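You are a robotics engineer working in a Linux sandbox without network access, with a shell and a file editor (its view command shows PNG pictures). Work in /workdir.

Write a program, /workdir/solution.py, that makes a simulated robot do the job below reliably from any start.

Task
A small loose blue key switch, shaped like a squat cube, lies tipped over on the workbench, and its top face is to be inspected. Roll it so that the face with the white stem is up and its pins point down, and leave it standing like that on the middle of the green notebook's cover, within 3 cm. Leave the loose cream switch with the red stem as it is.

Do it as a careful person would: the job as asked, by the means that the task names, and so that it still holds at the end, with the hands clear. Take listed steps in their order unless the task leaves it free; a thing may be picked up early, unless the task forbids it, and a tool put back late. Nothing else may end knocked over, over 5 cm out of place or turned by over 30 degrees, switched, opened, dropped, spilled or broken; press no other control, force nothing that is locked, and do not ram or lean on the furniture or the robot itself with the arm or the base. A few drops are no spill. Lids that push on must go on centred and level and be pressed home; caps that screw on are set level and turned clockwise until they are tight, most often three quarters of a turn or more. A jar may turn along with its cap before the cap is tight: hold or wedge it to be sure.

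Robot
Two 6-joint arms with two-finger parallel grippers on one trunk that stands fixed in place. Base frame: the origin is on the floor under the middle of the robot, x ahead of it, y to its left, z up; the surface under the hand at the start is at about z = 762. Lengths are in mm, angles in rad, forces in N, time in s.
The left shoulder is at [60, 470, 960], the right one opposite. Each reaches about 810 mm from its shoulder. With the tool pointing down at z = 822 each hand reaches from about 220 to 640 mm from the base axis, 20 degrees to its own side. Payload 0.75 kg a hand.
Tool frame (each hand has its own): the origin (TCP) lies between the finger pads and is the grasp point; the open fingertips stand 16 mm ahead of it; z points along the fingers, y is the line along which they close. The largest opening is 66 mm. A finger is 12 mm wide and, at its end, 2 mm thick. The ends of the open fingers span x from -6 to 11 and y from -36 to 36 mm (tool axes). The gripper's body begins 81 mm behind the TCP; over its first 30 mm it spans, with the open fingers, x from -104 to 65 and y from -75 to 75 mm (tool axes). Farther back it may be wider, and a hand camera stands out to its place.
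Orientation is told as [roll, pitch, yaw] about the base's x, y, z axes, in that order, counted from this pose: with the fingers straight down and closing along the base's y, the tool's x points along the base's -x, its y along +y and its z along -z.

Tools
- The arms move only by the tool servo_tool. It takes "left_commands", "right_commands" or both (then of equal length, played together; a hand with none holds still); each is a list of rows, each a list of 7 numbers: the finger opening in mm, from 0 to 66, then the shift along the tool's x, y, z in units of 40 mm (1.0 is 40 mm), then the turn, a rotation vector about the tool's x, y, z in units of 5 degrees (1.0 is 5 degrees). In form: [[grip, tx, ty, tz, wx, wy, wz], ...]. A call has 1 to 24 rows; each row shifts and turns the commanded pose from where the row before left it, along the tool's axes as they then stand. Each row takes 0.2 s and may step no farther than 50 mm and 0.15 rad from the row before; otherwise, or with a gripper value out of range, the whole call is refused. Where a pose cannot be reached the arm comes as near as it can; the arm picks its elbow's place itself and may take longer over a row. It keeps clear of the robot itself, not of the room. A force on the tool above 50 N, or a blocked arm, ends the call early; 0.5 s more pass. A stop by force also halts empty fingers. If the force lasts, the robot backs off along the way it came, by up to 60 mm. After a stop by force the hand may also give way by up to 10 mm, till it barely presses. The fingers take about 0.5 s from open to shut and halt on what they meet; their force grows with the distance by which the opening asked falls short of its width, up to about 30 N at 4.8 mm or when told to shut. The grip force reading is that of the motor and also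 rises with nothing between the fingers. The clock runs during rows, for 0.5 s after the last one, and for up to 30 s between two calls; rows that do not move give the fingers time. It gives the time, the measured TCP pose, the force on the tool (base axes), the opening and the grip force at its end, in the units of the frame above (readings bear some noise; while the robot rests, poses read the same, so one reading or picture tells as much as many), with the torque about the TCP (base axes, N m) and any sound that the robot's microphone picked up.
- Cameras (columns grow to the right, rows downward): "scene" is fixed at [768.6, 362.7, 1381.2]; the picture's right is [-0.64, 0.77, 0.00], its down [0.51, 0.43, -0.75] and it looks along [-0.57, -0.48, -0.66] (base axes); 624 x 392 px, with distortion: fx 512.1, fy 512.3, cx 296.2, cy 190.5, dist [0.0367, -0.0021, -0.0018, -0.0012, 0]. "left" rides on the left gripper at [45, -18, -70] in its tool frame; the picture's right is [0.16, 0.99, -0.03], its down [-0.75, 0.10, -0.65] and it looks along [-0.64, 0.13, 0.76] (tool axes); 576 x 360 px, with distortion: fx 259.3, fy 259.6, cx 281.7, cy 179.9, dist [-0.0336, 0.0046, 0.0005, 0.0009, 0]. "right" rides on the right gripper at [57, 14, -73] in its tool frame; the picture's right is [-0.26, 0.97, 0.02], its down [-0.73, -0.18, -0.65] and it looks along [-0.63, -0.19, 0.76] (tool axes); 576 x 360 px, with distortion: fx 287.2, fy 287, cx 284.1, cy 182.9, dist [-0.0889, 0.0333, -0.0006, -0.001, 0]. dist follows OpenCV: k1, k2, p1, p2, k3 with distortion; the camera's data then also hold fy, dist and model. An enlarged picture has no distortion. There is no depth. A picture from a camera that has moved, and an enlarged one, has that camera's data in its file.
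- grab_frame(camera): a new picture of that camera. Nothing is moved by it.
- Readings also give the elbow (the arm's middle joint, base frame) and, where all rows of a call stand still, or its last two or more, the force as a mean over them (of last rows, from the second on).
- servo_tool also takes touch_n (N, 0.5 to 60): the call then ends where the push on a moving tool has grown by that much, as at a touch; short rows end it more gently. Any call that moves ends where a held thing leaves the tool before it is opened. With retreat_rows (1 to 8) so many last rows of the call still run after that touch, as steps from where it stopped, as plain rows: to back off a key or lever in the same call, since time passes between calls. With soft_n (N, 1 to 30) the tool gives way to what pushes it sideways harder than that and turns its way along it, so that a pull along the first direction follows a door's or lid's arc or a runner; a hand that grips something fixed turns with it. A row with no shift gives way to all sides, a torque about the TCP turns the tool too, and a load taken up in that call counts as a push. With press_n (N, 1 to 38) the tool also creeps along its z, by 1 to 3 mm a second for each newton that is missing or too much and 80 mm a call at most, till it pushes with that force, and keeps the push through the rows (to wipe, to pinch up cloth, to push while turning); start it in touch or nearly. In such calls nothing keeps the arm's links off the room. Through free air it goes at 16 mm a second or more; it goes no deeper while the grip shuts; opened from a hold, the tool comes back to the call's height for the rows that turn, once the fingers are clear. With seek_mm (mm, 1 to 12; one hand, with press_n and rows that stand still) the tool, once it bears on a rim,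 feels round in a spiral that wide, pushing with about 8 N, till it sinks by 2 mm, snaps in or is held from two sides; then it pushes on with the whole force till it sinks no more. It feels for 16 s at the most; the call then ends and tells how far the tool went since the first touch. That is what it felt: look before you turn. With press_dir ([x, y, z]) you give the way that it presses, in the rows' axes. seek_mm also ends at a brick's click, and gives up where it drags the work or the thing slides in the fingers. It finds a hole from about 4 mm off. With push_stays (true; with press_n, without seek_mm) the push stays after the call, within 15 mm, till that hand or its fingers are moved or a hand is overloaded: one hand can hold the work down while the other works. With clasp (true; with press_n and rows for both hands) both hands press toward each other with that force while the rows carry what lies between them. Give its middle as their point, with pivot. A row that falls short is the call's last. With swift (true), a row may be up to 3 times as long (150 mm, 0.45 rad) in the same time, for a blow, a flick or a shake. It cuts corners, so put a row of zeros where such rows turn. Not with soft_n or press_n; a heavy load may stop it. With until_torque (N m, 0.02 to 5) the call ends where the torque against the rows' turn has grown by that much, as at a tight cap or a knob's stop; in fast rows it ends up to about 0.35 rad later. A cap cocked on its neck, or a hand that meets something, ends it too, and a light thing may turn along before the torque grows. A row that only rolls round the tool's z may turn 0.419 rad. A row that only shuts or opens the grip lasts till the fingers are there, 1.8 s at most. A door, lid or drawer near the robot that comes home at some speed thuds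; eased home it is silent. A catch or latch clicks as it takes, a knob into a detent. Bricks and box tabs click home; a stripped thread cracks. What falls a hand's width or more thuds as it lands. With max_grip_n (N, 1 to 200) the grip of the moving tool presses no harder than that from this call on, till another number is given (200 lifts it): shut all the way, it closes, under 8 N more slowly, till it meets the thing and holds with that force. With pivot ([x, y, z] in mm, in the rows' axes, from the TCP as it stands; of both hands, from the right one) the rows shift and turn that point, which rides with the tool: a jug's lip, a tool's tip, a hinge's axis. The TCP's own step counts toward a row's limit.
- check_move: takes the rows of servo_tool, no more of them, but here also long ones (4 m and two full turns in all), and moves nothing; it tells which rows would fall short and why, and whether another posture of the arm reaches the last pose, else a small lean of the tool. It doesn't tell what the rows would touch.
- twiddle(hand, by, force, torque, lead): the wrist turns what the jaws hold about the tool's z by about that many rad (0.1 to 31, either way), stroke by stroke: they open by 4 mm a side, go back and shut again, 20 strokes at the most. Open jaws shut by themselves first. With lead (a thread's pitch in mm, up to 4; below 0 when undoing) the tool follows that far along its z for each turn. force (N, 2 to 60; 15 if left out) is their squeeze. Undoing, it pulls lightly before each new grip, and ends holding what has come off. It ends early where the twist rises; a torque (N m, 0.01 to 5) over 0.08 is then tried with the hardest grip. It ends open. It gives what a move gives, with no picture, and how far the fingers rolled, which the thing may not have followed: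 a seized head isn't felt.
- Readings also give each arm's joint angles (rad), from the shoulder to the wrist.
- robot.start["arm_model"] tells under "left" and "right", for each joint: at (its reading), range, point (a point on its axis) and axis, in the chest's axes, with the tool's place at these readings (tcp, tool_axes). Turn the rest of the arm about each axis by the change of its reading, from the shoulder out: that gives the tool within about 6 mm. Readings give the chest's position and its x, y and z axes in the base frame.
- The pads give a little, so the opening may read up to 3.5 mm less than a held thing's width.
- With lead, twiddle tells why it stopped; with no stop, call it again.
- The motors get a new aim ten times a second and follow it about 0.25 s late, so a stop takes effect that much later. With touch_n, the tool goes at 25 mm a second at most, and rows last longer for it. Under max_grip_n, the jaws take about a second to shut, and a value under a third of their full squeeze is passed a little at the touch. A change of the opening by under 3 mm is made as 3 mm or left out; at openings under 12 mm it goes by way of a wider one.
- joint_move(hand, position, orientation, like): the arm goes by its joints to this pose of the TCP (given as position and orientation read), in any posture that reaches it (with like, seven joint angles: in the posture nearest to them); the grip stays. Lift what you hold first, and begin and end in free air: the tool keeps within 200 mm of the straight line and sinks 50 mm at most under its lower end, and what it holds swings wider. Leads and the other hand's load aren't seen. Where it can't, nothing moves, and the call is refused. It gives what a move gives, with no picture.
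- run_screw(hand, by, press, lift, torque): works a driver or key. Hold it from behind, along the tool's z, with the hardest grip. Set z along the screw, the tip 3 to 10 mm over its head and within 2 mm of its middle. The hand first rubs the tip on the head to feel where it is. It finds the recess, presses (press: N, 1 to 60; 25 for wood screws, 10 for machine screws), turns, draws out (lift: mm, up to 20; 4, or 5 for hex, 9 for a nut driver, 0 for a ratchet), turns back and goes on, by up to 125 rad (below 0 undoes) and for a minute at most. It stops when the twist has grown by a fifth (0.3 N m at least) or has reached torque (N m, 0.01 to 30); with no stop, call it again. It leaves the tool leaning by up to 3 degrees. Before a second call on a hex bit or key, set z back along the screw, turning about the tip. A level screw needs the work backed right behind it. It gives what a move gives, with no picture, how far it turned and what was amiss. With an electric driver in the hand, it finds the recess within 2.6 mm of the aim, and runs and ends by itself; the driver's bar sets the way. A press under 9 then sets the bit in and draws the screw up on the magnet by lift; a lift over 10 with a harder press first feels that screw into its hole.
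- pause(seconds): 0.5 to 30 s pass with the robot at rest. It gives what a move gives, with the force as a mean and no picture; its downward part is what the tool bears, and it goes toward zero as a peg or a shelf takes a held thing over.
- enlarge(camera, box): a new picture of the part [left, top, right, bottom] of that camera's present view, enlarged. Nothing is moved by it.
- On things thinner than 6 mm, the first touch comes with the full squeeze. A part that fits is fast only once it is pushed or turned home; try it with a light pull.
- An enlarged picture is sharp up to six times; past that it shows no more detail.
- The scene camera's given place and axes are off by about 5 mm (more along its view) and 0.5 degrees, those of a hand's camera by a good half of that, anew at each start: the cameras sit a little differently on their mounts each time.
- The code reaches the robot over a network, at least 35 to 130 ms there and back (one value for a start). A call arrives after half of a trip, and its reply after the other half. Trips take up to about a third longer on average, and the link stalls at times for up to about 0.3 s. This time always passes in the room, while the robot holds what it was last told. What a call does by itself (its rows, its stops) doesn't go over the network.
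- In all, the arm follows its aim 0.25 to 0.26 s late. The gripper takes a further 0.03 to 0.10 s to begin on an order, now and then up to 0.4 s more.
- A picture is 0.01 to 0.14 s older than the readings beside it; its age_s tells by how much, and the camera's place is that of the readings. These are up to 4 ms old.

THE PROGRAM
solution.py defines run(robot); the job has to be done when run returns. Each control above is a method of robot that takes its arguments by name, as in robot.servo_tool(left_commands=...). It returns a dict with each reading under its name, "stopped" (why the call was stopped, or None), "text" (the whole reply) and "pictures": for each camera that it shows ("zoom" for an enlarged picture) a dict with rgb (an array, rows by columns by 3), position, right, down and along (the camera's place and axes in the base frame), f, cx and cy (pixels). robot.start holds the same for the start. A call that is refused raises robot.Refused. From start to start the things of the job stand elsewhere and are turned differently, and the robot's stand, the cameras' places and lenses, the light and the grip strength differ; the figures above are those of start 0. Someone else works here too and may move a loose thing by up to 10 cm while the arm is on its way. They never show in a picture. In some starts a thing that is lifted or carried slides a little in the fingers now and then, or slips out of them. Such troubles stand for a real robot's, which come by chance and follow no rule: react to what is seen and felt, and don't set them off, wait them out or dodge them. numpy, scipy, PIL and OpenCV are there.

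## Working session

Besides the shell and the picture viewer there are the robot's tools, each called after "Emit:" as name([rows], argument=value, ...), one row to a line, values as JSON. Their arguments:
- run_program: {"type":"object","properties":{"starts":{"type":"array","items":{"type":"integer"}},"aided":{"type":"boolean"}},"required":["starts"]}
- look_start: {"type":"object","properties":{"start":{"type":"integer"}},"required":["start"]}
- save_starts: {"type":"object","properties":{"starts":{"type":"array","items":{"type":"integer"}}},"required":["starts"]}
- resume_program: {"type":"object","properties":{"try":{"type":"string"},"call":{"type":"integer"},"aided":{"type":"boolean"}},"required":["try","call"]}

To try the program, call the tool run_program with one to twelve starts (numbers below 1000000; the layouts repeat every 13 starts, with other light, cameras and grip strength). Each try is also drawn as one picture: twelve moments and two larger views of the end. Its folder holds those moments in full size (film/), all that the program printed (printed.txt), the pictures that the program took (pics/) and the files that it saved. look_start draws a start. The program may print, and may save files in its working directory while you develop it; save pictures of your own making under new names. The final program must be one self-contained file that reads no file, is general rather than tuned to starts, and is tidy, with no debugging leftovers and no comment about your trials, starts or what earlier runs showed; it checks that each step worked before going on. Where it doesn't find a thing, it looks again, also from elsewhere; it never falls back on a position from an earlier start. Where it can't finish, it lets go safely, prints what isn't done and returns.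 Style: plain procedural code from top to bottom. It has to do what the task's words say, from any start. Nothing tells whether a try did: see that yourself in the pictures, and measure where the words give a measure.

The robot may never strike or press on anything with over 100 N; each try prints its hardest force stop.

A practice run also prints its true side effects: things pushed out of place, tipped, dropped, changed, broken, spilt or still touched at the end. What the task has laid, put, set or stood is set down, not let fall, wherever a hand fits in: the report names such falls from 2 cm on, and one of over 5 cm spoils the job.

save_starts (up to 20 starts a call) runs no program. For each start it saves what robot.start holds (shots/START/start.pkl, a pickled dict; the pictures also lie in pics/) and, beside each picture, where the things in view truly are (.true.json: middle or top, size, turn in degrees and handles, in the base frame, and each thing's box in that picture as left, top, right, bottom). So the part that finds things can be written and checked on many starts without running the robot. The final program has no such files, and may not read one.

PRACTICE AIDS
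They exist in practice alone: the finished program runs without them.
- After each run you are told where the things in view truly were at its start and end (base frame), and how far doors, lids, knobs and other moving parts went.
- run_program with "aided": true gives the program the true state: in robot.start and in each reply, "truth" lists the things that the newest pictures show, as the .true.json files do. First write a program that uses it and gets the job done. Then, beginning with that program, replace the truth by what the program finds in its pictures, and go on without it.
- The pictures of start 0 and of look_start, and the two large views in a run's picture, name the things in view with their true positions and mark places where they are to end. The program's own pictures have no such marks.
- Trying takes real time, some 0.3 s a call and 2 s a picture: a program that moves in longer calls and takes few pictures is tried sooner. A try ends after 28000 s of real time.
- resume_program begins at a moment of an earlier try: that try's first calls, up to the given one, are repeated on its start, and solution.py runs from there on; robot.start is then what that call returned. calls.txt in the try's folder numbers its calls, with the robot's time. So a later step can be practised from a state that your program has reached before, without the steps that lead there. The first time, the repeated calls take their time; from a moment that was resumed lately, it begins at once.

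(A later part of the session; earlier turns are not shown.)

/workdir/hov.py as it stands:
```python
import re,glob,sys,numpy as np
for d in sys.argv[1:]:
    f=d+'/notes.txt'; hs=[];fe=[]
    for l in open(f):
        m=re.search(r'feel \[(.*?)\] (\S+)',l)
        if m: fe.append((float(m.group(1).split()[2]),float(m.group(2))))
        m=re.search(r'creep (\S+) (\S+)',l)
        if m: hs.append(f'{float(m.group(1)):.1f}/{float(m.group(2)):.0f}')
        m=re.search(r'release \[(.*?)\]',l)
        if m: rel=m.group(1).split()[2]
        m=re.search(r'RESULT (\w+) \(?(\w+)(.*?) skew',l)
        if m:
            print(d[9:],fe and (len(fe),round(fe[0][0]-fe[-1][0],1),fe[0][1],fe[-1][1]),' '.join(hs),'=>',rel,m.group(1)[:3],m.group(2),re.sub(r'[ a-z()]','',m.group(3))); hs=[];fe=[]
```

```bash
cd /workdir && export OMP_NUM_THREADS=1 && python3 hov.py runs/024*; grep -h release runs/024*/notes.txt | cut -c1-60
```

```text
start410 (13, 9.2, 6.5, 10.8) -1.5/-5 -1.3/-4 -1.3/-3 -1.3/-2 -1.3/-1 -1.1/-0 -1.1/1 -1.1/2 -1.2/3 -1.3/3 -0.8/5 0.7/3 1.1/-5 1.4/-4 1.4/-3 1.6/-2 1.6/-0 1.6/1 1.4/2 1.4/4 1.0/5 -0.5/4 => 0.7 sto 27 ,[2.,-1.6,0.5]
start410 [] 5.0/-5 3.8/-3 2.9/-2 1.0/-3 1.0/-1 0.7/-1 0.8/-0 -0.6/-1 => -0.3 mid 3 ,[-3.7,-4.4,-1.7]
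start411 (11, 7.2, 4.5, 8.1) -1.5/-5 -1.5/-3 -1.5/-1 -1.5/1 -1.5/2 -1.5/4 -1.0/5 -1.0/6 -1.0/7 -1.1/8 1.6/3 2.0/-5 1.3/-5 1.1/-4 1.1/-3 1.1/-2 0.8/-1 0.7/-2 -0.4/-2 => 0.7 sto 3 ,[-0.5,-4.6,1.3]
start411 [] 5.0/-5 4.8/-1 4.8/3 3.6/4 1.6/7 1.1/8 -0.1/7 => -0.6 mid 3 ,[-3.2,-4.7,0.3]
start412 (10, 7.2, 5.5, 10.0) -1.5/-5 -1.3/-3 -1.3/-2 -1.4/-1 -1.4/1 -1.4/3 -1.1/3 0.7/2 1.1/-5 0.8/-4 -0.9/-6 => 0.5 sto 26 ,[1.1,-2.7,-4.7]
start412 [] 5.6/-5 5.5/-1 5.5/4 4.1/5 1.1/3 0.4/3 -0.1/3 => 0.4 mid 3 ,[-0.4,-1.3,-0.1]
start413 [] 4.9/-5 4.6/1 3.5/4 1.6/4 0.4/2 0.3/5 => 1.3 mid 3 ,[-2.7,1.4,1.5]
start416 (11, 8.9, 5.3, 9.6) -1.5/-5 -1.3/-5 -1.3/-4 -1.3/-3 -1.3/-2 -1.3/-1 -1.6/1 -1.2/1 -0.4/-0 -0.4/1 -0.3/2 0.1/-5 => 1.7 sto 3 ,[-0.2,1.1,-2.9]
start416 [] 6.0/-5 5.5/-2 5.5/2 3.8/4 1.5/3 1.3/3 1.0/5 -2.2/0 => -1.4 mid 3 ,[-1.2,-2.7,-1.2]
start420 (8, 4.2, 4.6, 8.8) -1.5/-5 -0.8/-1 -0.0/-2 0.4/-5 1.3/-6 0.2/-6 => 1.6 sto 26 ,[5.,-0.8,1.4]
start420 [] 4.4/-5 4.1/-3 3.9/-1 3.2/2 -0.1/-1 => 1. mid 3 ,[-1.6,-1.1,0.]
[69] release [0.2 0.5 0.7] up [1.3 9.3] skew [ 1.9 -0.5]
[114] release [-0.4 -2.  -0.3] up [-0.2  0.3] skew [3.7 1. ]
[69] release [-1.3 -0.9  0.7] up [-0.6  0. ] skew [-1.3  0.5
[113] release [-2.6 -3.2 -0.6] up [0.3 0.7] skew [-1.3 -1.3]
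[63] release [ 1.1 -0.8  0.5] up [0.3 0.6] skew [ 0.7 -0.7]
[110] release [-1.  -1.   0.4] up [-0.6 -0.7] skew [-0.8  2.
[41] release [-3.1  0.2  1.3] up [-0.2 -0.7] skew [-5.9 -1.4
[56] release [ 0.4 -0.4  1.7] up [-0.2  0. ] skew [ 1.9 -4. 
[101] release [-2.2 -2.3 -1.4] up [-0.2 -1.1] skew [3.3 4.4]
[47] release [ 0.9 -0.3  1.6] up [0.4 1.3] skew [-2.7 -3. ]
[92] release [-1.1 -1.1  1. ] up [ 1.2 -0.4] skew [-0.1  0.4
```

```bash
cd /workdir && wc -l src/*.py && cat src/a_geometry.py src/b_switch.py
```

```text
  107 src/a_geometry.py
  250 src/b_switch.py
  102 src/c_bench.py
  221 src/d_arm.py
   76 src/e_look.py
  113 src/f_plan.py
  353 src/g_job.py
   33 src/x_exp.py
   20 src/y_inject.py
   11 src/y_moved.py
   27 src/z_debug.py
 1313 total
"""Stands the loose blue key switch, stem up, on the middle of the green notebook's cover.

Lengths are in mm. A pose is a position p and a rotation matrix R in the base frame.
"""
from itertools import product

import cv2
import numpy as np
from scipy.spatial.transform import Rotation

UP = np.array([0.0, 0.0, 1.0])
HANDS = ("left", "right")


# ---------------------------------------------------------------- geometry and pictures

def unit(v):
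    return v / np.linalg.norm(v, axis=-1, keepdims=True)


def rot(v):
    return cv2.Rodrigues(np.asarray(v, float))[0]


def rotvec(R):
    return Rotation.from_matrix(R).as_rotvec()


def angle(a, b):
    """The angle between two directions, in degrees."""
    return float(np.degrees(np.arccos(np.clip(unit(a) @ unit(b), -1, 1))))


def apart(a, b):
    """The level distance between two points."""
    return float(np.linalg.norm((a - b)[:2]))


def swing(a, b):
    """The smallest rotation that takes direction a to direction b."""
    axis = np.cross(a, b)
    return rot(axis / (np.linalg.norm(axis) + 1e-12) * np.radians(angle(a, b)))


def frame_about(z):
    """A rotation whose third column is z."""
    x = unit(np.cross(np.eye(3)[np.argmin(np.abs(z))], z))
    return np.column_stack([x, np.cross(z, x), z])


def lattice(values, dimensions):
    return np.stack(np.meshgrid(*[values] * dimensions), -1)


def axes(pic):
    return np.column_stack([pic["right"], pic["down"], pic["along"]])


def placed(pic, position, R):
    """The same picture with its camera at another pose."""
    return dict(pic, position=position, right=R[:, 0], down=R[:, 1], along=R[:, 2])


def lens(pic):
    matrix = np.array([[pic["f"], 0, pic["cx"]], [0, pic.get("fy", pic["f"]), pic["cy"]], [0, 0, 1.0]])
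    return matrix, np.asarray(pic.get("dist", np.zeros(5)), float)


def project(pic, points):
    local = (np.reshape(points, (-1, 3)) - pic["position"]) @ axes(pic)
    pixels = cv2.projectPoints(local, np.zeros(3), np.zeros(3), *lens(pic))[0]
    return pixels.reshape(np.shape(points)[:-1] + (2,))


def in_view(pic, points):
    pixels = project(pic, points)
    inside = (pixels > 1).all(-1) & (pixels < np.array(pic["rgb"].shape[1::-1]) - 2).all(-1)
    return inside & (unit(points - pic["position"]) @ pic["along"] > 0.55)


def rays(pic, pixels):
    flat = cv2.undistortPoints(np.reshape(pixels, (-1, 1, 2)).astype(float), *lens(pic))[:, 0]
    ways = unit(np.column_stack([flat, np.ones(len(flat))]) @ axes(pic).T)
    return ways.reshape(np.shape(pixels)[:-1] + (3,))


def on_level(pic, pixels, z):
    """Where the rays through these pixels come down to height z."""
    ways = rays(pic, pixels)
    return pic["position"] + ways * (z - pic["position"][2]) / np.minimum(ways[..., 2:], -0.05)


def sample(image, pixels):
    grid = np.asarray(pixels, np.float32)
    return cv2.remap(np.asarray(image, np.float32), grid[..., 0], grid[..., 1], cv2.INTER_LINEAR,
                     borderMode=cv2.BORDER_REPLICATE)


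def balanced(pic, blur=0.8):
    """The picture with its colour cast taken out; pale grey things come out near 1."""
    rgb = cv2.GaussianBlur(pic["rgb"].astype(np.float32), (0, 0), blur)
    low, high = rgb.min(2), rgb.max(2)
    pale = (low > 0.68 * high) & (low > 0.55 * np.percentile(low, 99.7))
    if (pale & (high < 250)).sum() > 200:
        pale &= high < 250
    return rgb / (np.median(rgb[pale], 0) if pale.any() else np.float32(160))


# ---------------------------------------------------------------- the switch's shape and its pose in a picture

BLUE, GREY, WHITE = 1, 2, 3

# Blocks in the switch's own axes: z along the stem, the pins on the +y side, the origin at mid height.
# Each has a low corner, a high corner, a taper, a colour and a number of probes on its edges along x, y and z.
PARTS = [
    ((-6.72, -6.72, -2.23), (6.72, 6.72, 2.67), -0.15, BLUE, (13, 13, 4)),  # base
    ((-7.5, -7.5, 2.67), (7.5, 7.5, 3.2), 0, BLUE, (15, 15, 0)),  # flange
    ((-6.77, -6.77, 3.2), (6.77, 6.77, 5.17), 0.54, GREY, (13, 13, 0)),  # lid
    ((-5.0, -2.15, 5.17), (5.0, 2.15, 8.14), 0, WHITE, (10, 4, 3)),  # stem
    ((-1.5, 2.15, 5.17), (1.5, 3.33, 8.05), 0, WHITE, (4, 2, 3)),  # nose of the stem
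    ((-7.05, 1.7, -2.2), (7.05, 4.93, 2.67), 0, GREY, (0, 3, 4)),  # clips
    ((-7.05, -4.93, -2.2), (7.05, -1.7, 2.67), 0, GREY, (0, 3, 4)),
    ((-2.7, -6.2, -2.26), (2.7, -3.4, -2.0), 0, GREY, (4, 2, 0)),  # window
    ((-1.4, -1.4, -4.85), (1.4, 1.4, -2.23), 0, BLUE, (1, 1, 2)),  # post and pegs
    ((4.7, -0.8, -4.75), (6.3, 0.8, -2.23), 0, BLUE, (0, 0, 1)),
    ((-6.3, -0.8, -4.75), (-4.7, 0.8, -2.23), 0, BLUE, (0, 0, 1)),
    ((-0.5, 5.85, -5.4), (0.5, 6.15, -2.23), 0, WHITE, (1, 0, 2)),  # pins
    ((4.55, 3.85, -5.4), (5.55, 4.15, -2.23), 0, WHITE, (1, 0, 2)),
]

# Which way is up, in the switch's axes, when it stands on post and pins, lies on an edge, or lies on its side or head.
STANDING = unit(np.array([0.018, 0.047, 1.0]))
TIPPED = unit(np.array([[0.0, 0.454, 0.891], [0.446, 0.0, 0.895], [0.184, 0.25, 0.951]]))
OVERTURNED = unit(np.array([[0, 0.988, 0.15], [0, -0.988, 0.15], [0.996, 0, 0.092], [-0.996, 0, 0.092], [0.9, 0, -0.44],
                            [-0.9, 0, -0.44], [0, 0.6, -0.8], [0, -0.6, -0.8], [0, 0, -1]]))
# It is set down with the post a shade lower than the pins: landing on the pins would rock it over the post.
LANDING = unit(STANDING + [0.026, 0.04, 0.0])


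def build_shape():
    """Corners, face planes and edge probes of the switch's blocks."""
    corners, normals, offsets, probes = [], [], [], []
    for number, (low, high, taper, _, counts) in enumerate(PARTS):
        ends = np.moveaxis(np.indices((2, 2, 2)), 0, -1)
        corner = np.where(ends, high, low) + taper * ends[..., 2:] * (1 - 2 * ends) * [1, 1, 0]
        slope = taper / (high[2] - low[2])
        normal = np.array([[-1, 0, slope], [0, -1, slope], [0, 0, -1], [1, 0, slope], [0, 1, slope], [0, 0, 1]])
        corners.append(corner.reshape(8, 3))
        normals.append(normal)
        offsets.append(np.append(normal[:3] @ corner[0, 0, 0], normal[3:] @ corner[1, 1, 1]))
        for axis, count in enumerate(counts):
            for a, b in np.moveaxis(corner, axis, 2).reshape(4, 2, 3):
                probes += [(a + (b - a) * (i + 1) / (count + 1), unit(b - a), number) for i in range(count)]
    at, way, part = (np.array(column) for column in zip(*probes))
    return {"corners": np.vstack(corners), "normals": np.swapaxes(normals, 0, 1), "offsets": np.transpose(offsets),
            "colours": np.array([block[3] for block in PARTS]), "probe_at": at, "probe_way": way, "probe_part": part}


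SHAPE = build_shape()


def foot_depth(R):
    """How far the switch reaches below its middle."""
    return -(SHAPE["corners"] @ R[2]).min()


def is_overturned(R):
    return angle(R[:, 2], UP) > 40


def cast(eye, ways):
    """What rays in the switch's axes meet first: colour (0 for nothing), face number and distance."""
    slope = (SHAPE["normals"] @ ways.T + 1e-9).astype(np.float32)
    reach = (SHAPE["offsets"] - SHAPE["normals"] @ eye).astype(np.float32)[..., None] / slope
    enter = np.where(slope < 0, reach, -np.inf)
    near = enter.max(0)
    near[near > np.where(slope < 0, np.inf, reach).min(0)] = np.inf
    part, n = near.argmin(0), np.arange(len(ways))
    hit = np.isfinite(near[part, n])
    return SHAPE["colours"][part] * hit, np.where(hit, 6 * part + enter[:, part, n].argmax(0), -1), near[part, n]


BEARINGS = np.radians(np.arange(0, 360, 5))
RINGS = np.linspace(0.08, 1.0, 14)[:, None, None] * np.stack([np.cos(BEARINGS), np.sin(BEARINGS)], -1)


def signature(mask):
    """Middle, radius and ring spectra of a blob, for matching it at any size and turn."""
    centre, radius = cv2.minEnclosingCircle(cv2.findNonZero((mask > 0.5).astype(np.uint8)))
    rings = sample(cv2.GaussianBlur(mask, (0, 0), radius / 14), centre + radius * RINGS)
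    rings = (rings - rings.mean()) * np.sqrt(RINGS[:, :1, 0])
    return np.array(centre), radius, np.fft.rfft(rings / (np.linalg.norm(rings) + 1e-9))


def build_views(count=400):
    """Signatures of the switch's blue parts as seen from all round."""
    views, plane = [], lattice(np.arange(-40, 41) / 3, 2).reshape(-1, 2)
    for i in range(count):
        z, bearing = 1 - (2 * i + 1) / count, i * np.pi * (3 - np.sqrt(5))
        view = frame_about(np.append(np.sqrt(1 - z * z) * np.array([np.cos(bearing), np.sin(bearing)]), z))
        colour = cast(-200 * view[:, 2], unit(plane @ view[:, :2].T + 200 * view[:, 2]))[0]
        centre, radius, rings = signature((colour == BLUE).reshape(81, 81).astype(np.float32))
        views.append((view, (centre - 40) / 3, radius / 3, rings))
    return views


VIEWS = build_views()


def colour_maps(pic):
    """Blueness, brightness and darkness of a picture; None if nothing in it is blue."""
    rgb = balanced(pic)
    excess = rgb[..., 2] - rgb[..., :2].max(2)
    tint = excess / (rgb[..., 2] + 0.5)
    strong = tint > 0.08
    if strong.sum() < 30:
        return None
    mask = tint > max(0.05, 0.3 * np.percentile(tint[strong], 75))
    return {"blue": np.clip(excess / np.percentile(excess[strong], 75), 0, 1.2), "mask": mask.astype(np.float32),
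            "light": np.log(rgb.mean(2) + 0.1), "dark": ((rgb.max(2) < 0.33) & ~mask).astype(np.float32)}


def lone_blobs(pic, maps, place):
    """Masks of the blue blobs of a switch's size that lie wholly in the picture, the nearest to place first."""
    scale = pic["f"] / ((place - pic["position"]) @ pic["along"])
    gap = int(7 * scale) | 1
    count, labels = cv2.connectedComponents(cv2.dilate(cv2.medianBlur(maps["mask"].astype(np.uint8), 3),
                                                       np.ones((gap, gap))))
    blobs = []
    for label in range(1, count):
        mask = maps["mask"] * (labels == label)
        pixels = cv2.findNonZero(mask.astype(np.uint8))
        centre, radius = cv2.minEnclosingCircle(pixels)
        if 4.5 < radius / scale < 15 and mask[1:-1, 1:-1].sum() == len(pixels):
            blobs.append((np.linalg.norm(centre - project(pic, place)), np.array(centre), mask))
    return [blob[1:] for blob in sorted(blobs, key=lambda blob: blob[0])]


def first_guesses(pic, middle, mask, distance, count=12):
    """Poses at which the switch's blue parts would look like this blob."""
    sight = frame_about(rays(pic, middle))
    plane = lattice(np.arange(-120, 121) / 6, 2) @ sight[:, :2].T
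    flat = sample(mask, project(pic, pic["position"] + distance * sight[:, 2] + plane))
    if (flat > 0.5).sum() < 30:
        return []
    centre, radius, rings = signature(flat)
    centre, radius = (centre - 120) / 6, radius / 6
    match = np.fft.irfft((np.conj([view[3] for view in VIEWS]) * rings).sum(1))
    guesses = []
    for index in np.argsort(-match, axis=None)[:800]:
        view, offset, size, _ = VIEWS[index // len(BEARINGS)]
        turned = sight @ rot(UP * BEARINGS[index % len(BEARINGS)])
        R = turned @ view.T
        if all(R[:, 2] @ other[:, 2] < 0.95 or abs(R[:, 0] @ other[:, 0]) < 0.9 for _, other in guesses):
            p = pic["position"] + sight @ np.append(centre, distance) * size / radius - turned[:, :2] @ offset
            guesses.append((p, R))
            if len(guesses) == count:
                break
    return guesses


def edge_matches(pic, maps, p, R, span):
    """For each visible probe: its place, the way across its edge, the gap to the edge in the picture, a weight."""
    eye = (pic["position"] - p) @ R
    sight = SHAPE["probe_at"] - eye
    side = unit(np.cross(sight, SHAPE["probe_way"]))
    colour_a, face_a, depth_a = cast(eye, unit(sight + 0.12 * side))
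    colour_b, face_b, depth_b = cast(eye, unit(sight - 0.12 * side))
    sign = (colour_a == BLUE) * 1.0 - (colour_b == BLUE)
    seen = (face_a != face_b) & (np.maximum(depth_a, depth_b) > np.linalg.norm(sight, axis=1) - 0.5)
    seen &= (face_a // 6 == SHAPE["probe_part"]) | (face_b // 6 == SHAPE["probe_part"])
    seen &= (sign != 0) | (colour_a == WHITE) | (colour_b == WHITE)
    points, across, sign = SHAPE["probe_at"][seen] @ R.T + p, side[seen] @ R.T, sign[seen, None]
    steps = np.arange(-span - 0.2, span + 0.25, 0.1)
    pixels = project(pic, points)
    lines = pixels[:, None] + steps[:, None] * (project(pic, points + across) - pixels)[:, None]
    blue, light = sample(maps["blue"], lines), sample(maps["light"], lines)
    plain = np.maximum(blue, sample(maps["dark"], lines)) < 0.35
    rise = np.where(sign != 0, (blue[:, 4:] - blue[:, :-4]) * sign,
                    4 * np.abs(light[:, 4:] - light[:, :-4]) * plain[:, 4:] * plain[:, :-4])
    steps = steps[2:-2]
    best = (rise * np.exp(-0.5 * (steps / span) ** 2)).argmax(1)
    strength = rise[np.arange(len(rise)), best]
    peak = np.clip(rise - 0.6 * strength[:, None], 1e-9, None) * (np.abs(steps - steps[best, None]) < 0.35)
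    return points, across, peak @ steps / peak.sum(1), np.clip(2.5 * strength - 0.25, 0, 1)


def refine(pic, maps, p, R, spans, tilt_damping):
    """Draws the switch's edges onto those in the picture, searching ever more narrowly."""
    for span in spans:
        points, across, gaps, trust = edge_matches(pic, maps, p, R, span)
        effect = np.hstack([across, np.cross(points - p, across)])
        sight = p - pic["position"]
        damping = np.diag([0.01, 0.01, 0.01, tilt_damping, tilt_damping, 3])
        damping[:3, :3] -= np.outer(unit(sight), unit(sight)) * (0.01 - 64 / (sight @ sight))
        step = np.zeros(6)
        for _ in range(3):
            weight = trust / (1 + ((gaps - effect @ step) / (0.25 * span)) ** 2)
            step = np.linalg.solve((effect.T * weight) @ effect + span * damping, effect.T @ (weight * gaps))
        p, R = p + step[:3], rot(step[3:]) @ R
    return p, R


def fit_score(pic, maps, p, R):
    """How well the switch at this pose explains the picture's blue areas and edges, from 0 to 1."""
    _, _, gaps, trust = edge_matches(pic, maps, p, R, 0.4)
    grid = p + lattice(np.linspace(-14, 14, 64), 2) @ frame_about(unit(p - pic["position"]))[:, :2].T
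    colour = cast((pic["position"] - p) @ R, unit(grid.reshape(-1, 3) - pic["position"]) @ R)[0].reshape(64, 64)
    pixels = project(pic, grid)
    mask, model = sample(maps["mask"], pixels), (colour == BLUE) * (1 - 0.7 * sample(maps["dark"], pixels))
    overlap = 2 * (model * mask).sum() / (model.sum() + mask.sum() + 1e-9)
    return 0.5 * overlap + 0.5 * np.mean(trust * np.exp(-0.5 * (gaps / 0.2) ** 2))


def best_fit(pic, maps, guesses, spans, tilt_damping=3):
    poses = [refine(pic, maps, p, R, spans, tilt_damping) for p, R in guesses]
    return max(({"p": p, "R": R, "score": fit_score(pic, maps, p, R)} for p, R in poses), key=lambda fit: fit["score"])


def quarter_turns(R, like):
    """The four turns about the stem that look much the same; or, given a likely turn, the one nearest to it."""
    turns = [R @ rot(UP * k * np.pi / 2) for k in range(4)]
    return turns if like is None else [max(turns, key=lambda turned: np.trace(turned @ like.T))]


def fit_overturned(pic, maps, fit, turns):
    """From the side or below the tilt shows poorly: prefers a tilt at which the switch can rest, if that fits too."""
    options = sorted(product(turns, OVERTURNED), key=lambda option: angle(option[0] @ option[1], UP))
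    to_near_face, guesses = 7 * unit(pic["position"] - fit["p"]), []
    for R, rest in options[:3 * len(turns)]:
        level = swing(R @ rest, UP)
        guesses.append((fit["p"] + to_near_face - level @ to_near_face, level @ R))
    rested = best_fit(pic, maps, guesses, (1.5, 1.2, 1.0, 0.7, 0.5, 0.4, 0.3, 0.3), tilt_damping=1e7)
    return rested if rested["score"] > fit["score"] - 0.15 else fit


def fit_switch(pic, place, R, resting):
    """The pose and score of what looks most like the switch near place (R: its likely turn, or None), or None."""
    maps = colour_maps(pic)
    if maps is None:
        return None
    distance = np.linalg.norm(place - pic["position"])
    guesses = [] if R is None else [(place, R)]
    for middle, mask in lone_blobs(pic, maps, place)[:2]:
        guesses += first_guesses(pic, middle, mask, distance)
    if not guesses:
        return None
    fit = best_fit(pic, maps, guesses, (1.5, 1.2, 1.0, 0.7, 0.5, 0.4))
    guesses = [(fit["p"], turned) for turned in quarter_turns(fit["R"], R)]
    if R is not None:
        shifts = lattice([-1.8, 0, 1.8], 2).reshape(-1, 2) @ frame_about(unit(place - pic["position"]))[:, :2].T
        slid = best_fit(pic, maps, [(place + shift, R) for shift in shifts], (1.5, 1.0, 0.7, 0.5), tilt_damping=1e7)
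        guesses.append((slid["p"], slid["R"]))
    fit = best_fit(pic, maps, guesses, (0.9, 0.6, 0.4, 0.4, 0.3, 0.3))
    if resting and is_overturned(fit["R"]):
        return fit_overturned(pic, maps, fit, quarter_turns(fit["R"], R))
    return fit
```

```bash
cd /workdir && cat src/c_bench.py src/d_arm.py
```

```text
# ---------------------------------------------------------------- the bench in a wide picture

BENCH_Z = 762.0  # a first guess; the hand cameras measure it
COVER_HEIGHT = 13.0
COVER_HALF = np.array([74.0, 105.0])  # A5


def blue_spots(pic, z):
    """Merits and places of small blue things that lie by themselves at about height z, the likeliest first."""
    rgb = balanced(pic, 1.2)
    tint = (rgb[..., 2] - rgb[..., :2].max(2)) / (rgb[..., 2] + 0.5) * (pic["rgb"].min(2) < 235)
    around = cv2.medianBlur((1000 * tint).clip(0, 255).astype(np.uint8), 31) / 1000
    tint = (tint - around - 0.015).clip(0).astype(np.float32)
    smooth, light = cv2.GaussianBlur(tint, (0, 0), 2.5), rgb.max(2)
    spots = []
    for pixel in np.argwhere((smooth == cv2.dilate(smooth, np.ones((11, 11)))) & (smooth > 0.003))[:, ::-1]:
        place = on_level(pic, pixel, z)
        if 170 < place[0] < 740 and abs(place[1]) < 650:
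            scale = pic["f"] / ((place - pic["position"]) @ pic["along"])
            disc, ring = pixel + 9 * scale * RINGS, pixel + 29 * scale * RINGS[10:]
            blue, neighbour = sample(tint, disc).mean(), sample(smooth, ring).max()
            open_ground = min(1, (sample(light, ring) > 0.35).mean() / 0.9)
            merit = min(blue, 0.02) * (open_ground * blue / (blue + 4 * neighbour + 1e-9)) ** 2
            if merit > 0.0002:
                spots.append((merit, place))
    return sorted(spots, key=lambda spot: -spot[0])


def from_above(pic, z):
    """A 2 mm grid of places at height z and their colours in the picture; black where it does not show them."""
    xs, ys = np.meshgrid(np.arange(100, 860, 2.0), np.arange(-800, 800, 2.0))
    grid = np.stack([xs, ys, np.full(xs.shape, z)], -1)
    return grid, sample(balanced(pic), project(pic, grid)) * in_view(pic, grid)[..., None]


def is_green(rgb):
    return rgb[..., 1] > 1.14 * np.maximum(rgb[..., 0], rgb[..., 2]) + 0.02


def fit_cover(pic, z):
    """The pose of the notebook's cover, which may be partly hidden, and the share of it that shows; or None."""
    grid, rgb = from_above(pic, z)
    green = is_green(rgb)
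    if green.sum() < 1000:
        return None
    votes = np.where(green, 1.0, -1.0 * (rgb.min(2) > 0.55)).astype(np.float32)
    turns, offsets, shares = np.radians(np.arange(0, 180, 3)), lattice(np.arange(-132, 133, 2.0), 2), []
    for turn in turns:
        shape = (np.abs(offsets @ rot(UP * turn)[:2, :2]) < COVER_HALF).all(2).astype(np.float32)
        shares.append(cv2.filter2D(votes, -1, shape / shape.sum(), borderType=cv2.BORDER_CONSTANT))
    shares = np.array(shares)
    _, rows, columns = np.nonzero(shares > shares.max() - 0.004)
    places = grid[rows, columns]
    return {"p": places.mean(0), "R": rot(UP * turns[shares.max((1, 2)).argmax()]), "share": shares.max(),
            "doubt": np.ptp(places, axis=0).max() / 2}


def trace_cover(pic, cover):
    """The cover's full pose from its edges in a near view; None where too few of them show."""
    rgb, p, R = balanced(pic, 0.6), cover["p"], cover["R"]
    normals = np.repeat([[1, 0, 0], [-1, 0, 0], [0, 1, 0], [0, -1, 0]], 60, axis=0)
    rim = (normals + np.cross(UP, normals) * np.tile(np.linspace(-0.9, 0.9, 60), 4)[:, None]) * [*COVER_HALF, 0]
    for span, width in ((30, 4), (20, 4), (12, 6), (6, 12), (4, 16), (3, 16), (2.5, 16), (2.5, 16)):
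        points, outward, steps = p + rim @ R.T, normals @ R.T, np.linspace(-span, span, 41)
        lines = points[:, None] + steps[:, None] * outward[:, None]
        colours = sample(rgb, project(pic, lines)) * in_view(pic, lines)[..., None]
        green, pale = is_green(colours), colours.min(2)
        rise = (pale[:, width:] - pale[:, :-width]) * (green[:, :-width] & ~green[:, width:])
        at_edge = np.abs(np.arange(0.5, 40) - rise.argmax(1)[:, None] - width / 2) < width / 2 + 1
        slope = np.diff(pale).clip(0) ** 2 * at_edge + 1e-12
        sight = points - pic["position"]
        across = unit(np.cross(sight, np.cross(outward, R[:, 2])))
        gaps = slope @ (steps[1:] + steps[:-1]) / (2 * slope.sum(1)) * (outward * across).sum(1)
        effect, step = np.hstack([across, np.cross(points - p, across)]), np.zeros(6)
        damping = span * np.diag([0.01, 0.01, 0.03, 100, 100, 100])
        for _ in range(4):
            trust = (rise.max(1) > 0.15) / (1 + ((gaps - effect @ step) / (0.2 * span)) ** 2)
            weighted = effect.T * trust * 130 ** 2 / (sight ** 2).sum(1)
            step = np.linalg.solve(weighted @ effect + damping, weighted @ gaps)
        p, R = p + step[:3], rot(step[3:]) @ R
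    spread = np.sqrt(np.diag(np.linalg.inv(weighted @ effect + damping / 100)))
    note('trace', p - cover['p'], np.degrees(rotvec(swing(R[:, 2], UP)))[:2], 'sd', spread * [1, 1, 1, 57, 57, 57], trust.sum())
    sound = (spread < [10, 10, 1.8, 0.075, 0.075, 0.075]).all() and trust.sum() > 40
    return {"p": p, "R": R} if sound and angle(R[:, 2], UP) < 11 and abs(p[2] - cover["p"][2]) < 16 else None


def cover_margin(cover, places):
    """How far places lie inside the cover's outline; below 0 outside."""
    return (COVER_HALF - np.abs((places - cover["p"]) @ cover["R"])[..., :2]).min(-1)


def free_places(pic, z, cover):
    """Places with room for the fingers, on the bare bench at height z or on the cover."""
    grid, rgb = from_above(pic, z)
    low = rgb.min(2)
    bare = (low > 0.55) & (low > 0.8 * cv2.blur(low, (15, 15)))
    room = 2 * cv2.distanceTransform(bare.astype(np.uint8), cv2.DIST_L2, 3)
    grid, room = grid[::10, ::10], room[::10, ::10]
    margin = cover_margin(cover, grid)
    return np.vstack([grid[(room > 40) & (margin < -45)], grid[margin > 40] + COVER_HEIGHT * UP])


# ---------------------------------------------------------------- the arms

JOINTS = [0, 1, 3, 4, 5, 6]  # the third of the seven readings is a dummy
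FINGERS_DOWN = np.diag([-1.0, 1.0, -1.0])
TIP = np.array([2.4, 0.0, 15.6])  # midway between the fingers' ends, in the tool's frame
FINGER_HALF_WIDTH = 4.9


def take_reading(arm, reply):
    name = arm["name"]
    arm["p"] = np.array(reply[name + "_position"], float)
    arm["R"] = Rotation.from_euler("xyz", reply[name + "_orientation"]).as_matrix() @ FINGERS_DOWN
    arm["q"] = np.array(reply[name + "_joint angles"])[JOINTS]
    arm["width"], arm["support"] = reply[name + "_grip_width"], reply[name + "_wrist_force"][2]


def new_arm(start, name):
    """An arm's model and state. "skew" turns the tool's axes as read into the true ones; "aim" is the command."""
    model, chest = start["arm_model"][name], np.array(start["chest position"])
    arm = {"name": name, "zero": np.array(model["at"])[JOINTS], "range": np.array(model["range"])[JOINTS],
           "points": np.array(model["point"])[JOINTS] + chest, "axes": unit(np.array(model["axis"])[JOINTS]),
           "skew": np.eye(3), "trim": np.zeros((2, 6)), "lead": np.zeros(6), "adrift": True, "outline_score": 0.0}
    take_reading(arm, start)
    arm["grip"], arm["home"] = float(np.clip(arm["width"], 0, 66)), (arm["p"], arm["R"])
    arm["lead"][1] = slack(arm, arm["q"])[:, 1] @ [0.3, 0.7]
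    arm["aim"] = forward(arm, arm["zero"] + arm["lead"])[:2]
    return arm


def forward(arm, q):
    """Tool position, tool axes, Jacobian and joint places at the joint angles q."""
    R, shift, places, spins = np.eye(3), np.zeros(3), [], []
    for axis, point, turn in zip(arm["axes"], arm["points"], q - arm["zero"]):
        places.append(R @ point + shift)
        spins.append(R @ axis)
        R = R @ rot(axis * turn)
        shift = places[-1] - R @ point
    p = R @ arm["home"][0] + shift
    return p, R @ arm["home"][1], np.hstack([np.cross(spins, p - places), spins]).T, np.array(places)


def inverse(arm, p, R, q):
    """The joint angles near q that give a tool pose, or None."""
    for _ in range(20):
        at, turned, jacobian, _ = forward(arm, q)
        error = np.append(p - at, rotvec(R @ turned.T))
        if np.linalg.norm(error * [1, 1, 1, 200, 200, 200]) < 0.02:
            return q
        step = np.linalg.lstsq(jacobian, error, rcond=None)[0]
        q = q + step * min(1, 0.4 / np.abs(step).max())
    return None


def joint_angles(arm):
    """The joint angles at which the model gives the tool's pose as read."""
    q = inverse(arm, arm["p"], arm["R"], arm["q"])
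    return arm["q"] if q is None else q


def tip_pose(arm):
    """Where the fingertips are, and the tool's true axes."""
    R = arm["skew"] @ arm["R"]
    return arm["p"] + R @ TIP, R


def posture(arm, tip, R, spare=0.0):
    """Joint angles that put the fingertips at a pose, or None; spare (0 to 1) leaves room for corrections."""
    p, R = tip - R @ TIP, arm["skew"].T @ R
    shoulder, (home_p, home_R) = arm["points"][1], arm["home"]
    way, was = p + R @ ((arm["points"][4] - home_p) @ home_R) - shoulder, arm["points"][4] - shoulder
    if not 170 < np.linalg.norm(way) < 602 - 22 * spare:
        return None
    slew = np.arctan2(way[1], way[0]) - np.arctan2(was[1], was[0])
    spin = rotvec(swing(R[:, 2], -UP) @ R @ home_R.T)[2] - slew
    roll = (arm["zero"][5] + spin * arm["axes"][5, 2] + np.pi) % (2 * np.pi) - np.pi
    q = inverse(arm, p, R, np.array([arm["zero"][0] + slew * arm["axes"][0, 2], 0.6, 1.4, 0, 1.1, roll]))
    if q is None or abs(q[3]) > 1.5 - 0.3 * spare or q[4] < 0.15 + 0.2 * spare:
        return None
    q[5] = (q[5] + np.pi) % (2 * np.pi) - np.pi
    margin = 0.06 + 0.2 * spare
    return q if (q > arm["range"][:, 0] + margin).all() and (q < arm["range"][:, 1] - margin).all() else None


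def slack(arm, q):
    """How far each joint's command must lead it to turn it backward (first row) and forward (second row)."""
    places = forward(arm, q)[3]
    reach, forearm = apart(places[4], places[1]), apart(places[4], places[2])
    return arm["trim"] + np.array([[-2.5, -0.093 * reach, -3 - 0.04 * forearm, -3, -3.5, -3],
                                   [2.5, 5 - 0.02 * reach, 10 - 0.04 * forearm, 3, 3, 3]]) / 1000


def anchor(robot, arm):
    """Sets the command outright: after a stop it is not known where the rows have left it."""
    p, R = arm["aim"]
    orientation = Rotation.from_matrix(R @ FINGERS_DOWN).as_euler("xyz")
    try:
        reply = robot.joint_move(hand=arm["name"], position=p.tolist(), orientation=orientation.tolist(),
                                 like=np.insert(arm["q"], 2, 0).tolist())
    except robot.Refused as e:
        note('ANCHOR REFUSED', e)
        return
    take_reading(arm, reply)
    arm["adrift"] = bool(reply["stopped"])
    note('anchored', arm['p'], arm['width'])


def play(robot, arm, poses, **options):
    """Commands these tool poses in turn. False if the arm was stopped or fell short."""
    if arm["adrift"]:
        anchor(robot, arm)
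    rows, (at, turned) = [], arm["aim"]
    for p, R in poses:
        shift, turn = p - at, rotvec(turned.T @ R)
        count = 1 + int(max(np.linalg.norm(shift) / 45, np.linalg.norm(turn) / 0.14))
        for _ in range(count):
            row = np.hstack([arm["grip"], shift @ turned / count / 40, np.degrees(turn) / count / 5]).tolist()
            at, turned = at + shift / count, turned @ rot(turn / count)
            rows.append((row, (at, turned)))
    for first in range(0, len(rows), 24):
        batch, aims = zip(*rows[first:first + 24])
        try:
            reply = robot.servo_tool(**{arm["name"] + "_commands": list(batch)}, **options)
        except robot.Refused:
            return False
        take_reading(arm, reply)
        arm["aim"] = aims[-1]
        if reply["stopped"] or "short" in reply["text"]:
            lead = slack(arm, arm["q"]).mean(0)
            arm.update(aim=forward(arm, joint_angles(arm) + lead)[:2], lead=lead, adrift=True)
            return False
    return True


def move(robot, arm, tip, R, pace=25.0, learn=0.3):
    """Takes the fingertips straight to a pose, pace mm a row, leading each joint by its slack. True if it ran."""
    goal = posture(arm, tip, R)
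    if goal is None:
        return False
    begin, origin, target = joint_angles(arm), arm["p"], forward(arm, goal)[0]
    turn = max(np.abs(goal - begin).max(), np.abs(goal - begin)[[0, 3, 5]].sum())
    steps = 1 + int(max(np.linalg.norm(target - origin) / pace, turn / 0.12))
    path = []
    for share in np.linspace(0, 1, steps + 1):
        blend = begin + share * (goal - begin)
        q = inverse(arm, origin + share * (target - origin), forward(arm, blend)[1], blend)
        path.append(blend if q is None else q)
    changes, poses, lead = np.diff(path, axis=0), [], arm["lead"]
    for q, change in zip(path, [*changes, changes[-1]]):
        ways = np.array([-change, change]) > 0.0012 / steps
        lead = np.where(ways.any(0), (slack(arm, q) * ways).sum(0), lead)
        poses.append(forward(arm, q + lead)[:2])
    if not play(robot, arm, poses + poses[-1:]):
        return False
    q = joint_angles(arm)
    note('short', 1000 * (goal - q), 'trim', 1000 * arm['trim'].ravel()) if learn and np.abs(goal - q).max() > 0.012 else None
    arm["lead"] = lead + goal - q
    arm["trim"] += learn * np.clip(goal - q, -0.012, 0.012) * ways
    return True


def creep(robot, arm, z):
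    """Eases the fingertips to height z by the shoulder alone, the joint that moves most finely. False if blocked."""
    q = joint_angles(arm)
    band, lever, way = slack(arm, q), -forward(arm, q)[2][2, 1], np.sign(tip_pose(arm)[0][2] - z)
    command, edge = q + band.mean(0), band[int(way > 0), 1]
    command[1] = q[1] + edge - 0.005 * way
    for _ in range(20):
        remaining = way * (tip_pose(arm)[0][2] - z)
        note('creep', remaining * way, 1000 * way * (command[1] - joint_angles(arm)[1] - edge), arm['support'])
        if remaining < 0.35:
            return True
        if way * (command[1] - joint_angles(arm)[1] - edge) > 0.012:
            break
        command[1] += way * np.clip(0.5 * remaining, 0.6, 2.0) / lever
        if not play(robot, arm, [forward(arm, command)[:2]]):
            break
    return False


def settle(robot, arm):
    """Puts the command in the middle of each joint's slack, so that the hand neither creeps nor presses."""
    q = joint_angles(arm)
    arm["lead"] = slack(arm, q).mean(0)
    play(robot, arm, [forward(arm, q + arm["lead"])[:2]])


def set_grip(robot, arm, opening, **options):
    arm["grip"] = opening
    play(robot, arm, [arm["aim"]], **options)


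def finger_outline(opening):
    """Points on the fingers' outlines as the hand's camera sees them (from the tips' middle), and their ways."""
    w = FINGER_HALF_WIDTH
    corners = np.array([[-w - 5.7, 0, -30], [-w, 0, 0], [w, 0, 0], [w, 1.8, 0], [w + 5, 12.5, -25]])
    points, ways = [], []
    for side in (1, -1):
        line = (corners + [0, opening / 2, 0]) * [1, side, 1]
        for a, b, count in zip(line, line[1:], (8, 8, 2, 8)):
            points += [a + (b - a) * (i + 0.5) / count for i in range(count)]
            ways += [side * unit(b - a)] * count
    return np.array(points), np.array(ways)


def calibrate_mount(arm, pic):
    """Finds where the hand's camera sits against the fingertips, from their outline in a picture."""
    pic = placed(pic, (pic["position"] - arm["p"]) @ arm["R"] - TIP, arm["R"].T @ axes(pic))
    light = cv2.GaussianBlur(pic["rgb"].max(2).astype(np.float32), (0, 0), 0.7)
    points, ways = finger_outline(arm["width"])
    outward = unit(project(pic, points + 0.1 * ways) - project(pic, points))[:, ::-1] * [1, -1]
    offset = np.zeros(3)
    for reach, step, width in ((11, 1.0, 2.5), (3, 0.4, 1.5), (3, 0.15, 1.5)):
        tries = offset + step * lattice(np.arange(-reach, reach + 1), 3).reshape(-1, 1, 3)
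        pixels = project(pic, points + tries)
        contrast = sample(light, pixels + width * outward) - sample(light, pixels - width * outward)
        scores = (contrast / (sample(light, pixels + 4 * outward) + sample(light, pixels - 4 * outward) + 30)).mean(1)
        offset = tries[scores.argmax(), 0]
    if "mount" not in arm or scores.max() > arm["outline_score"]:
        arm["mount"], arm["outline_score"] = (pic["position"] - offset, axes(pic)), scores.max()
```

```bash
cd /workdir && cat src/e_look.py src/f_plan.py
```

```text
# ---------------------------------------------------------------- looking

GOOD_FIT = 0.58
FAIR_FIT = 0.48
CLOSE_SPAN = 48


def corrected(world, camera, pic):
    """A picture with its camera where it is known to be now."""
    if camera == "scene":
        return dict(pic, position=pic["position"] + world["scene_shift"])
    (tip, R), (offset, turned) = tip_pose(world[camera]), world[camera]["mount"]
    return placed(pic, tip + R @ offset, R @ turned)


def wide_picture(robot, world, camera):
    return corrected(world, camera, robot.grab_frame(camera=camera)["pictures"][camera])


def enlarged(robot, world, camera, box):
    return corrected(world, camera, robot.enlarge(camera=camera, box=[int(v) for v in box])["pictures"]["zoom"])


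def close_picture(robot, world, camera, place, span):
    """An enlarged picture about span mm high round a place; None if that is out of view."""
    view = corrected(world, camera, robot.start["pictures"][camera])
    if not in_view(view, place):
        return None
    size = np.array(view["rgb"].shape[1::-1])
    half = np.clip(0.5 * span * view["f"] / ((place - view["position"]) @ view["along"]), size[1] / 13, size[1] / 2)
    middle = np.clip(project(view, place), half, size - half)
    return enlarged(robot, world, camera, [*(middle - half), *(middle + half)])


def lies_alone(pic, place):
    """True where bare bench or cover shows all round a place, as it does not round a switch in the keyboard."""
    ring = place + 22 * RINGS[9:] @ frame_about(unit(place - pic["position"]))[:, :2].T
    rgb = sample(balanced(pic), project(pic, ring)) * in_view(pic, ring)[..., None]
    return ((rgb.min(2) > 0.5) | is_green(rgb)).mean() > 0.85


def look(robot, world, camera, place, R=None, span=CLOSE_SPAN, resting=True):
    """The switch as a camera sees it near a place, or None."""
    pic = close_picture(robot, world, camera, place, span)
    fit = pic and fit_switch(pic, place, R, resting)
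    if fit and camera != "scene" and span > CLOSE_SPAN:
        sight = unit(fit["p"] - pic["position"]) * np.linalg.norm(place - pic["position"])
        return look(robot, world, camera, pic["position"] + sight, R)
    if not fit or fit["score"] < FAIR_FIT:
        return None
    if not 0.7 < np.linalg.norm(fit["p"] - pic["position"]) / np.linalg.norm(place - pic["position"]) < 1.35:
        return None
    return dict(fit, eye=pic["position"], camera=camera, alone=lies_alone(pic, fit["p"]))


def seen_edge_on(switch):
    """True where the camera sees so little of the switch's top that its tilt is uncertain."""
    return 66 < angle(switch["eye"] - switch["p"], switch["R"][:, 2]) < 100


def look_at_rest(robot, world, arm, place, R=None, span=CLOSE_SPAN):
    """The resting switch from close by. Its known resting tilts show how the hand truly leans."""
    switch = look(robot, world, arm["name"], place, R, span)
    if not switch:
        return None
    poses = product((switch["R"], switch["R"] @ rot(UP * np.pi)), (STANDING, *TIPPED))
    _, turned, rest = min(((angle(turned @ rest, UP) + 6 * (turned is not switch["R"]), turned, rest)
                           for turned, rest in poses), key=lambda option: option[0])
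    if angle(arm["skew"].T @ turned @ rest, UP) > 11 or R is not None and angle(turned @ rest, UP) > 8:
        return switch
    level = swing(turned @ rest, UP)
    fix = np.eye(3) if seen_edge_on(switch) else level
    arm["skew"] = fix @ arm["skew"]
    return dict(switch, p=arm["p"] + fix @ (switch["p"] - arm["p"]), R=level @ turned)


# ---------------------------------------------------------------- planning

# The outermost points of the hand and its camera, from the fingertips in the tool's axes.
HAND_BODY = np.array([[x, y * side, z] for side in (1, -1) for x, y, z in
                      [(-106, 24, -108), (-116, 24, -133), (-24, 62, -96), (20, 62, -96), (64, 30, -82)]])
DECK_EDGE = np.array([130.0, 0.0, -107.0])  # of the robot's own deck, from a shoulder, with a margin
MAX_LEAN = 30
STANDOFF = 75  # from where the hand first looks at the switch


def clear_posture(arm, tip, R, spare):
    """Joint angles for a pose at the bench in which the hand's body stays clear of bench and deck, or None."""
    body = tip + np.vstack([HAND_BODY, HAND_BODY - 30 * UP]) @ R.T
    in_deck = (body < arm["points"][1] + DECK_EDGE)[:, [0, 2]].all(1)
    return None if in_deck.any() or body[:, 2].min() < tip[2] + 30 else posture(arm, tip, R, spare)


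def grasp_point(switch, R, clearance=1.0):
    """Where the fingertips go: a little past the switch's flange, and above what it rests on."""
    tip = switch["p"] + 2.9 * switch["R"][:, 2] + 4.0 * R[:, 2]
    lowest = tip[2] - np.abs(R[2, :2]) @ [FINGER_HALF_WIDTH, 9]
    return tip + UP * max(0, switch["p"][2] - foot_depth(switch["R"]) + clearance - lowest)


def upward(held):
    """What to turn upward, in the tool's axes, to right a switch held like this as far as the hand can lean."""
    up = held @ LANDING
    if angle(up, -UP) > MAX_LEAN + 32:  # let go at that tilt it would tumble: aim at the best rest within reach
        up = held @ min(OVERTURNED, key=lambda rest: 10 * max(angle(held @ rest, -UP), MAX_LEAN + 5) + angle(rest, UP))
    return rot(unit(np.cross(up, -UP) + 1e-9) * np.radians(max(0, angle(up, -UP) - MAX_LEAN))) @ up


def grasps(switch):
    """Ways to take the switch by two opposite sides: a cost, the tool's axes and the switch's axes in the hand."""
    found = []
    slants = [(pitch, 0) for pitch in range(-MAX_LEAN, MAX_LEAN + 1, 6)] + [(0, twist) for twist in (-36, -18, 18, 36)]
    for (column, awkward), sign, (pitch, twist) in product(enumerate((0, 10, 400)), (1, -1), slants):
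        closing = sign * rot(UP * np.radians(twist)) @ switch["R"][:, column]
        if abs(closing[2]) > 0.65:
            continue
        across = unit(np.cross(closing, -UP))
        square = rot(closing * np.radians(pitch)) @ np.column_stack([across, closing, np.cross(across, closing)])
        held = square.T @ switch["R"]
        up = upward(held)
        cost = (pitch ** 2 + angle(up, -UP) ** 2) / 30 + 4 * angle(up, held @ LANDING)
        cost += awkward + 1000 * max(0, abs(closing[2]) - 0.3) + 20 * abs(twist)
        found += [(cost + lean ** 2 / 3, rot(across * np.radians(lean)) @ square, held) for lean in range(-18, 19, 6)]
    return found


def placing(arm, spot, held, spare):
    """Tool axes for setting a switch held like this on a spot, with the arm at ease; or None."""
    options, now = [], tip_pose(arm)[1]
    upright = swing(now @ upward(held), UP) @ now
    for yaw in np.radians(np.arange(0, 360, 15)):
        R = rot(UP * yaw) @ upright
        q = clear_posture(arm, spot + 3 * UP, R, spare)
        if q is not None:
            cost = 0.5 * (yaw > 0) + 0.5 * q[5] ** 2 + abs(q[3]) + 3 * max(0, 1.2 - q[2])
            if is_overturned(R @ held):  # the next roll is easiest with the stem toward the shoulder
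                cost += angle(R @ held[:, 2] * [1, 1, 0], (arm["points"][1] - spot) * [1, 1, 0]) / 30
            options.append((cost, R))
    return min(options, key=lambda option: option[0])[1] if options else None


def strain(spot, shoulder, easy_reach):
    return max(0, apart(spot, shoulder) - easy_reach) ** 2 / 400


def destinations(world, arm, switch):
    """Costs and spots to take the switch to: the cover's middle, then stopovers for a new grip or the other hand."""
    goal, shoulder = world["cover"]["p"], arm["points"][1]
    if is_overturned(switch["R"]):  # one roll cannot right it, and the next one needs easy reach
        ends, spots = [], [(0.2 * apart(spot, switch["p"]) + 0.1 * apart(spot, goal) + strain(spot, shoulder, 430), spot)
                           for spot in world["free"] + goal]
    else:
        finisher = min((world[name]["points"][1] for name in HANDS), key=lambda point: apart(point, goal))
        ends = [(0, goal), (35, goal + 9 * unit((shoulder - goal) * [1, 1, 0]))]
        spots = [(world["stopover_cost"] + 0.05 * apart(spot, goal) + strain(spot, finisher, 520)
                  + strain(spot, shoulder, 550), spot) for spot in world["free"] + goal if apart(spot, switch["p"]) > 30]
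    spots.sort(key=lambda spot: spot[0])
    return ends + spots[:4] + spots[4:64:6]


def overlap_with_cover(cover, switch, R):
    """How far the open fingers would reach over the notebook when they take a switch that lies beside it."""
    if cover_margin(cover, switch["p"]) > 0:
        return 0
    fingers = grasp_point(switch, R) + np.array(list(product((-6, 6), (-20, 20), (0, -14)))) @ R.T
    return max(0, cover_margin(cover, fingers).max() + 3)


def plan(world, switch, arms):
    """Which of these arms is to take the switch, and with which tool axes; (None, None) if none can."""
    options = []
    for arm in arms:
        spots = destinations(world, arm, switch)
        for cost, R, held in grasps(switch):
            q = clear_posture(arm, grasp_point(switch, R), R, 0.4)
            if q is not None:
                cost += 4 * abs(q[5] - arm["q"][5]) + 100 * max(0, 1.0 - q[2])
                cost += 40 * sum(R[:, 1] @ other[:, 1] > 0.8 for other in world["failed_grips"]) ** 2
                cost += 100 * overlap_with_cover(world["cover"], switch, R)
                options += [(cost + extra, arm, R, held, spot) for extra, spot in spots]
    for cost, arm, R, held, spot in sorted(options, key=lambda option: option[0])[:2000]:
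        if posture(arm, switch["p"] - STANDOFF * R[:, 2], R, 0.1) is None:
            continue
        if placing(arm, spot, held, 1.0) is not None:
            note('plan', arm['name'], 'cost', cost, 'pitch/lean', np.degrees(np.arcsin(R[2, :2])), 'to', spot - world['cover']['p'])
            return arm, R
    return None, None
```

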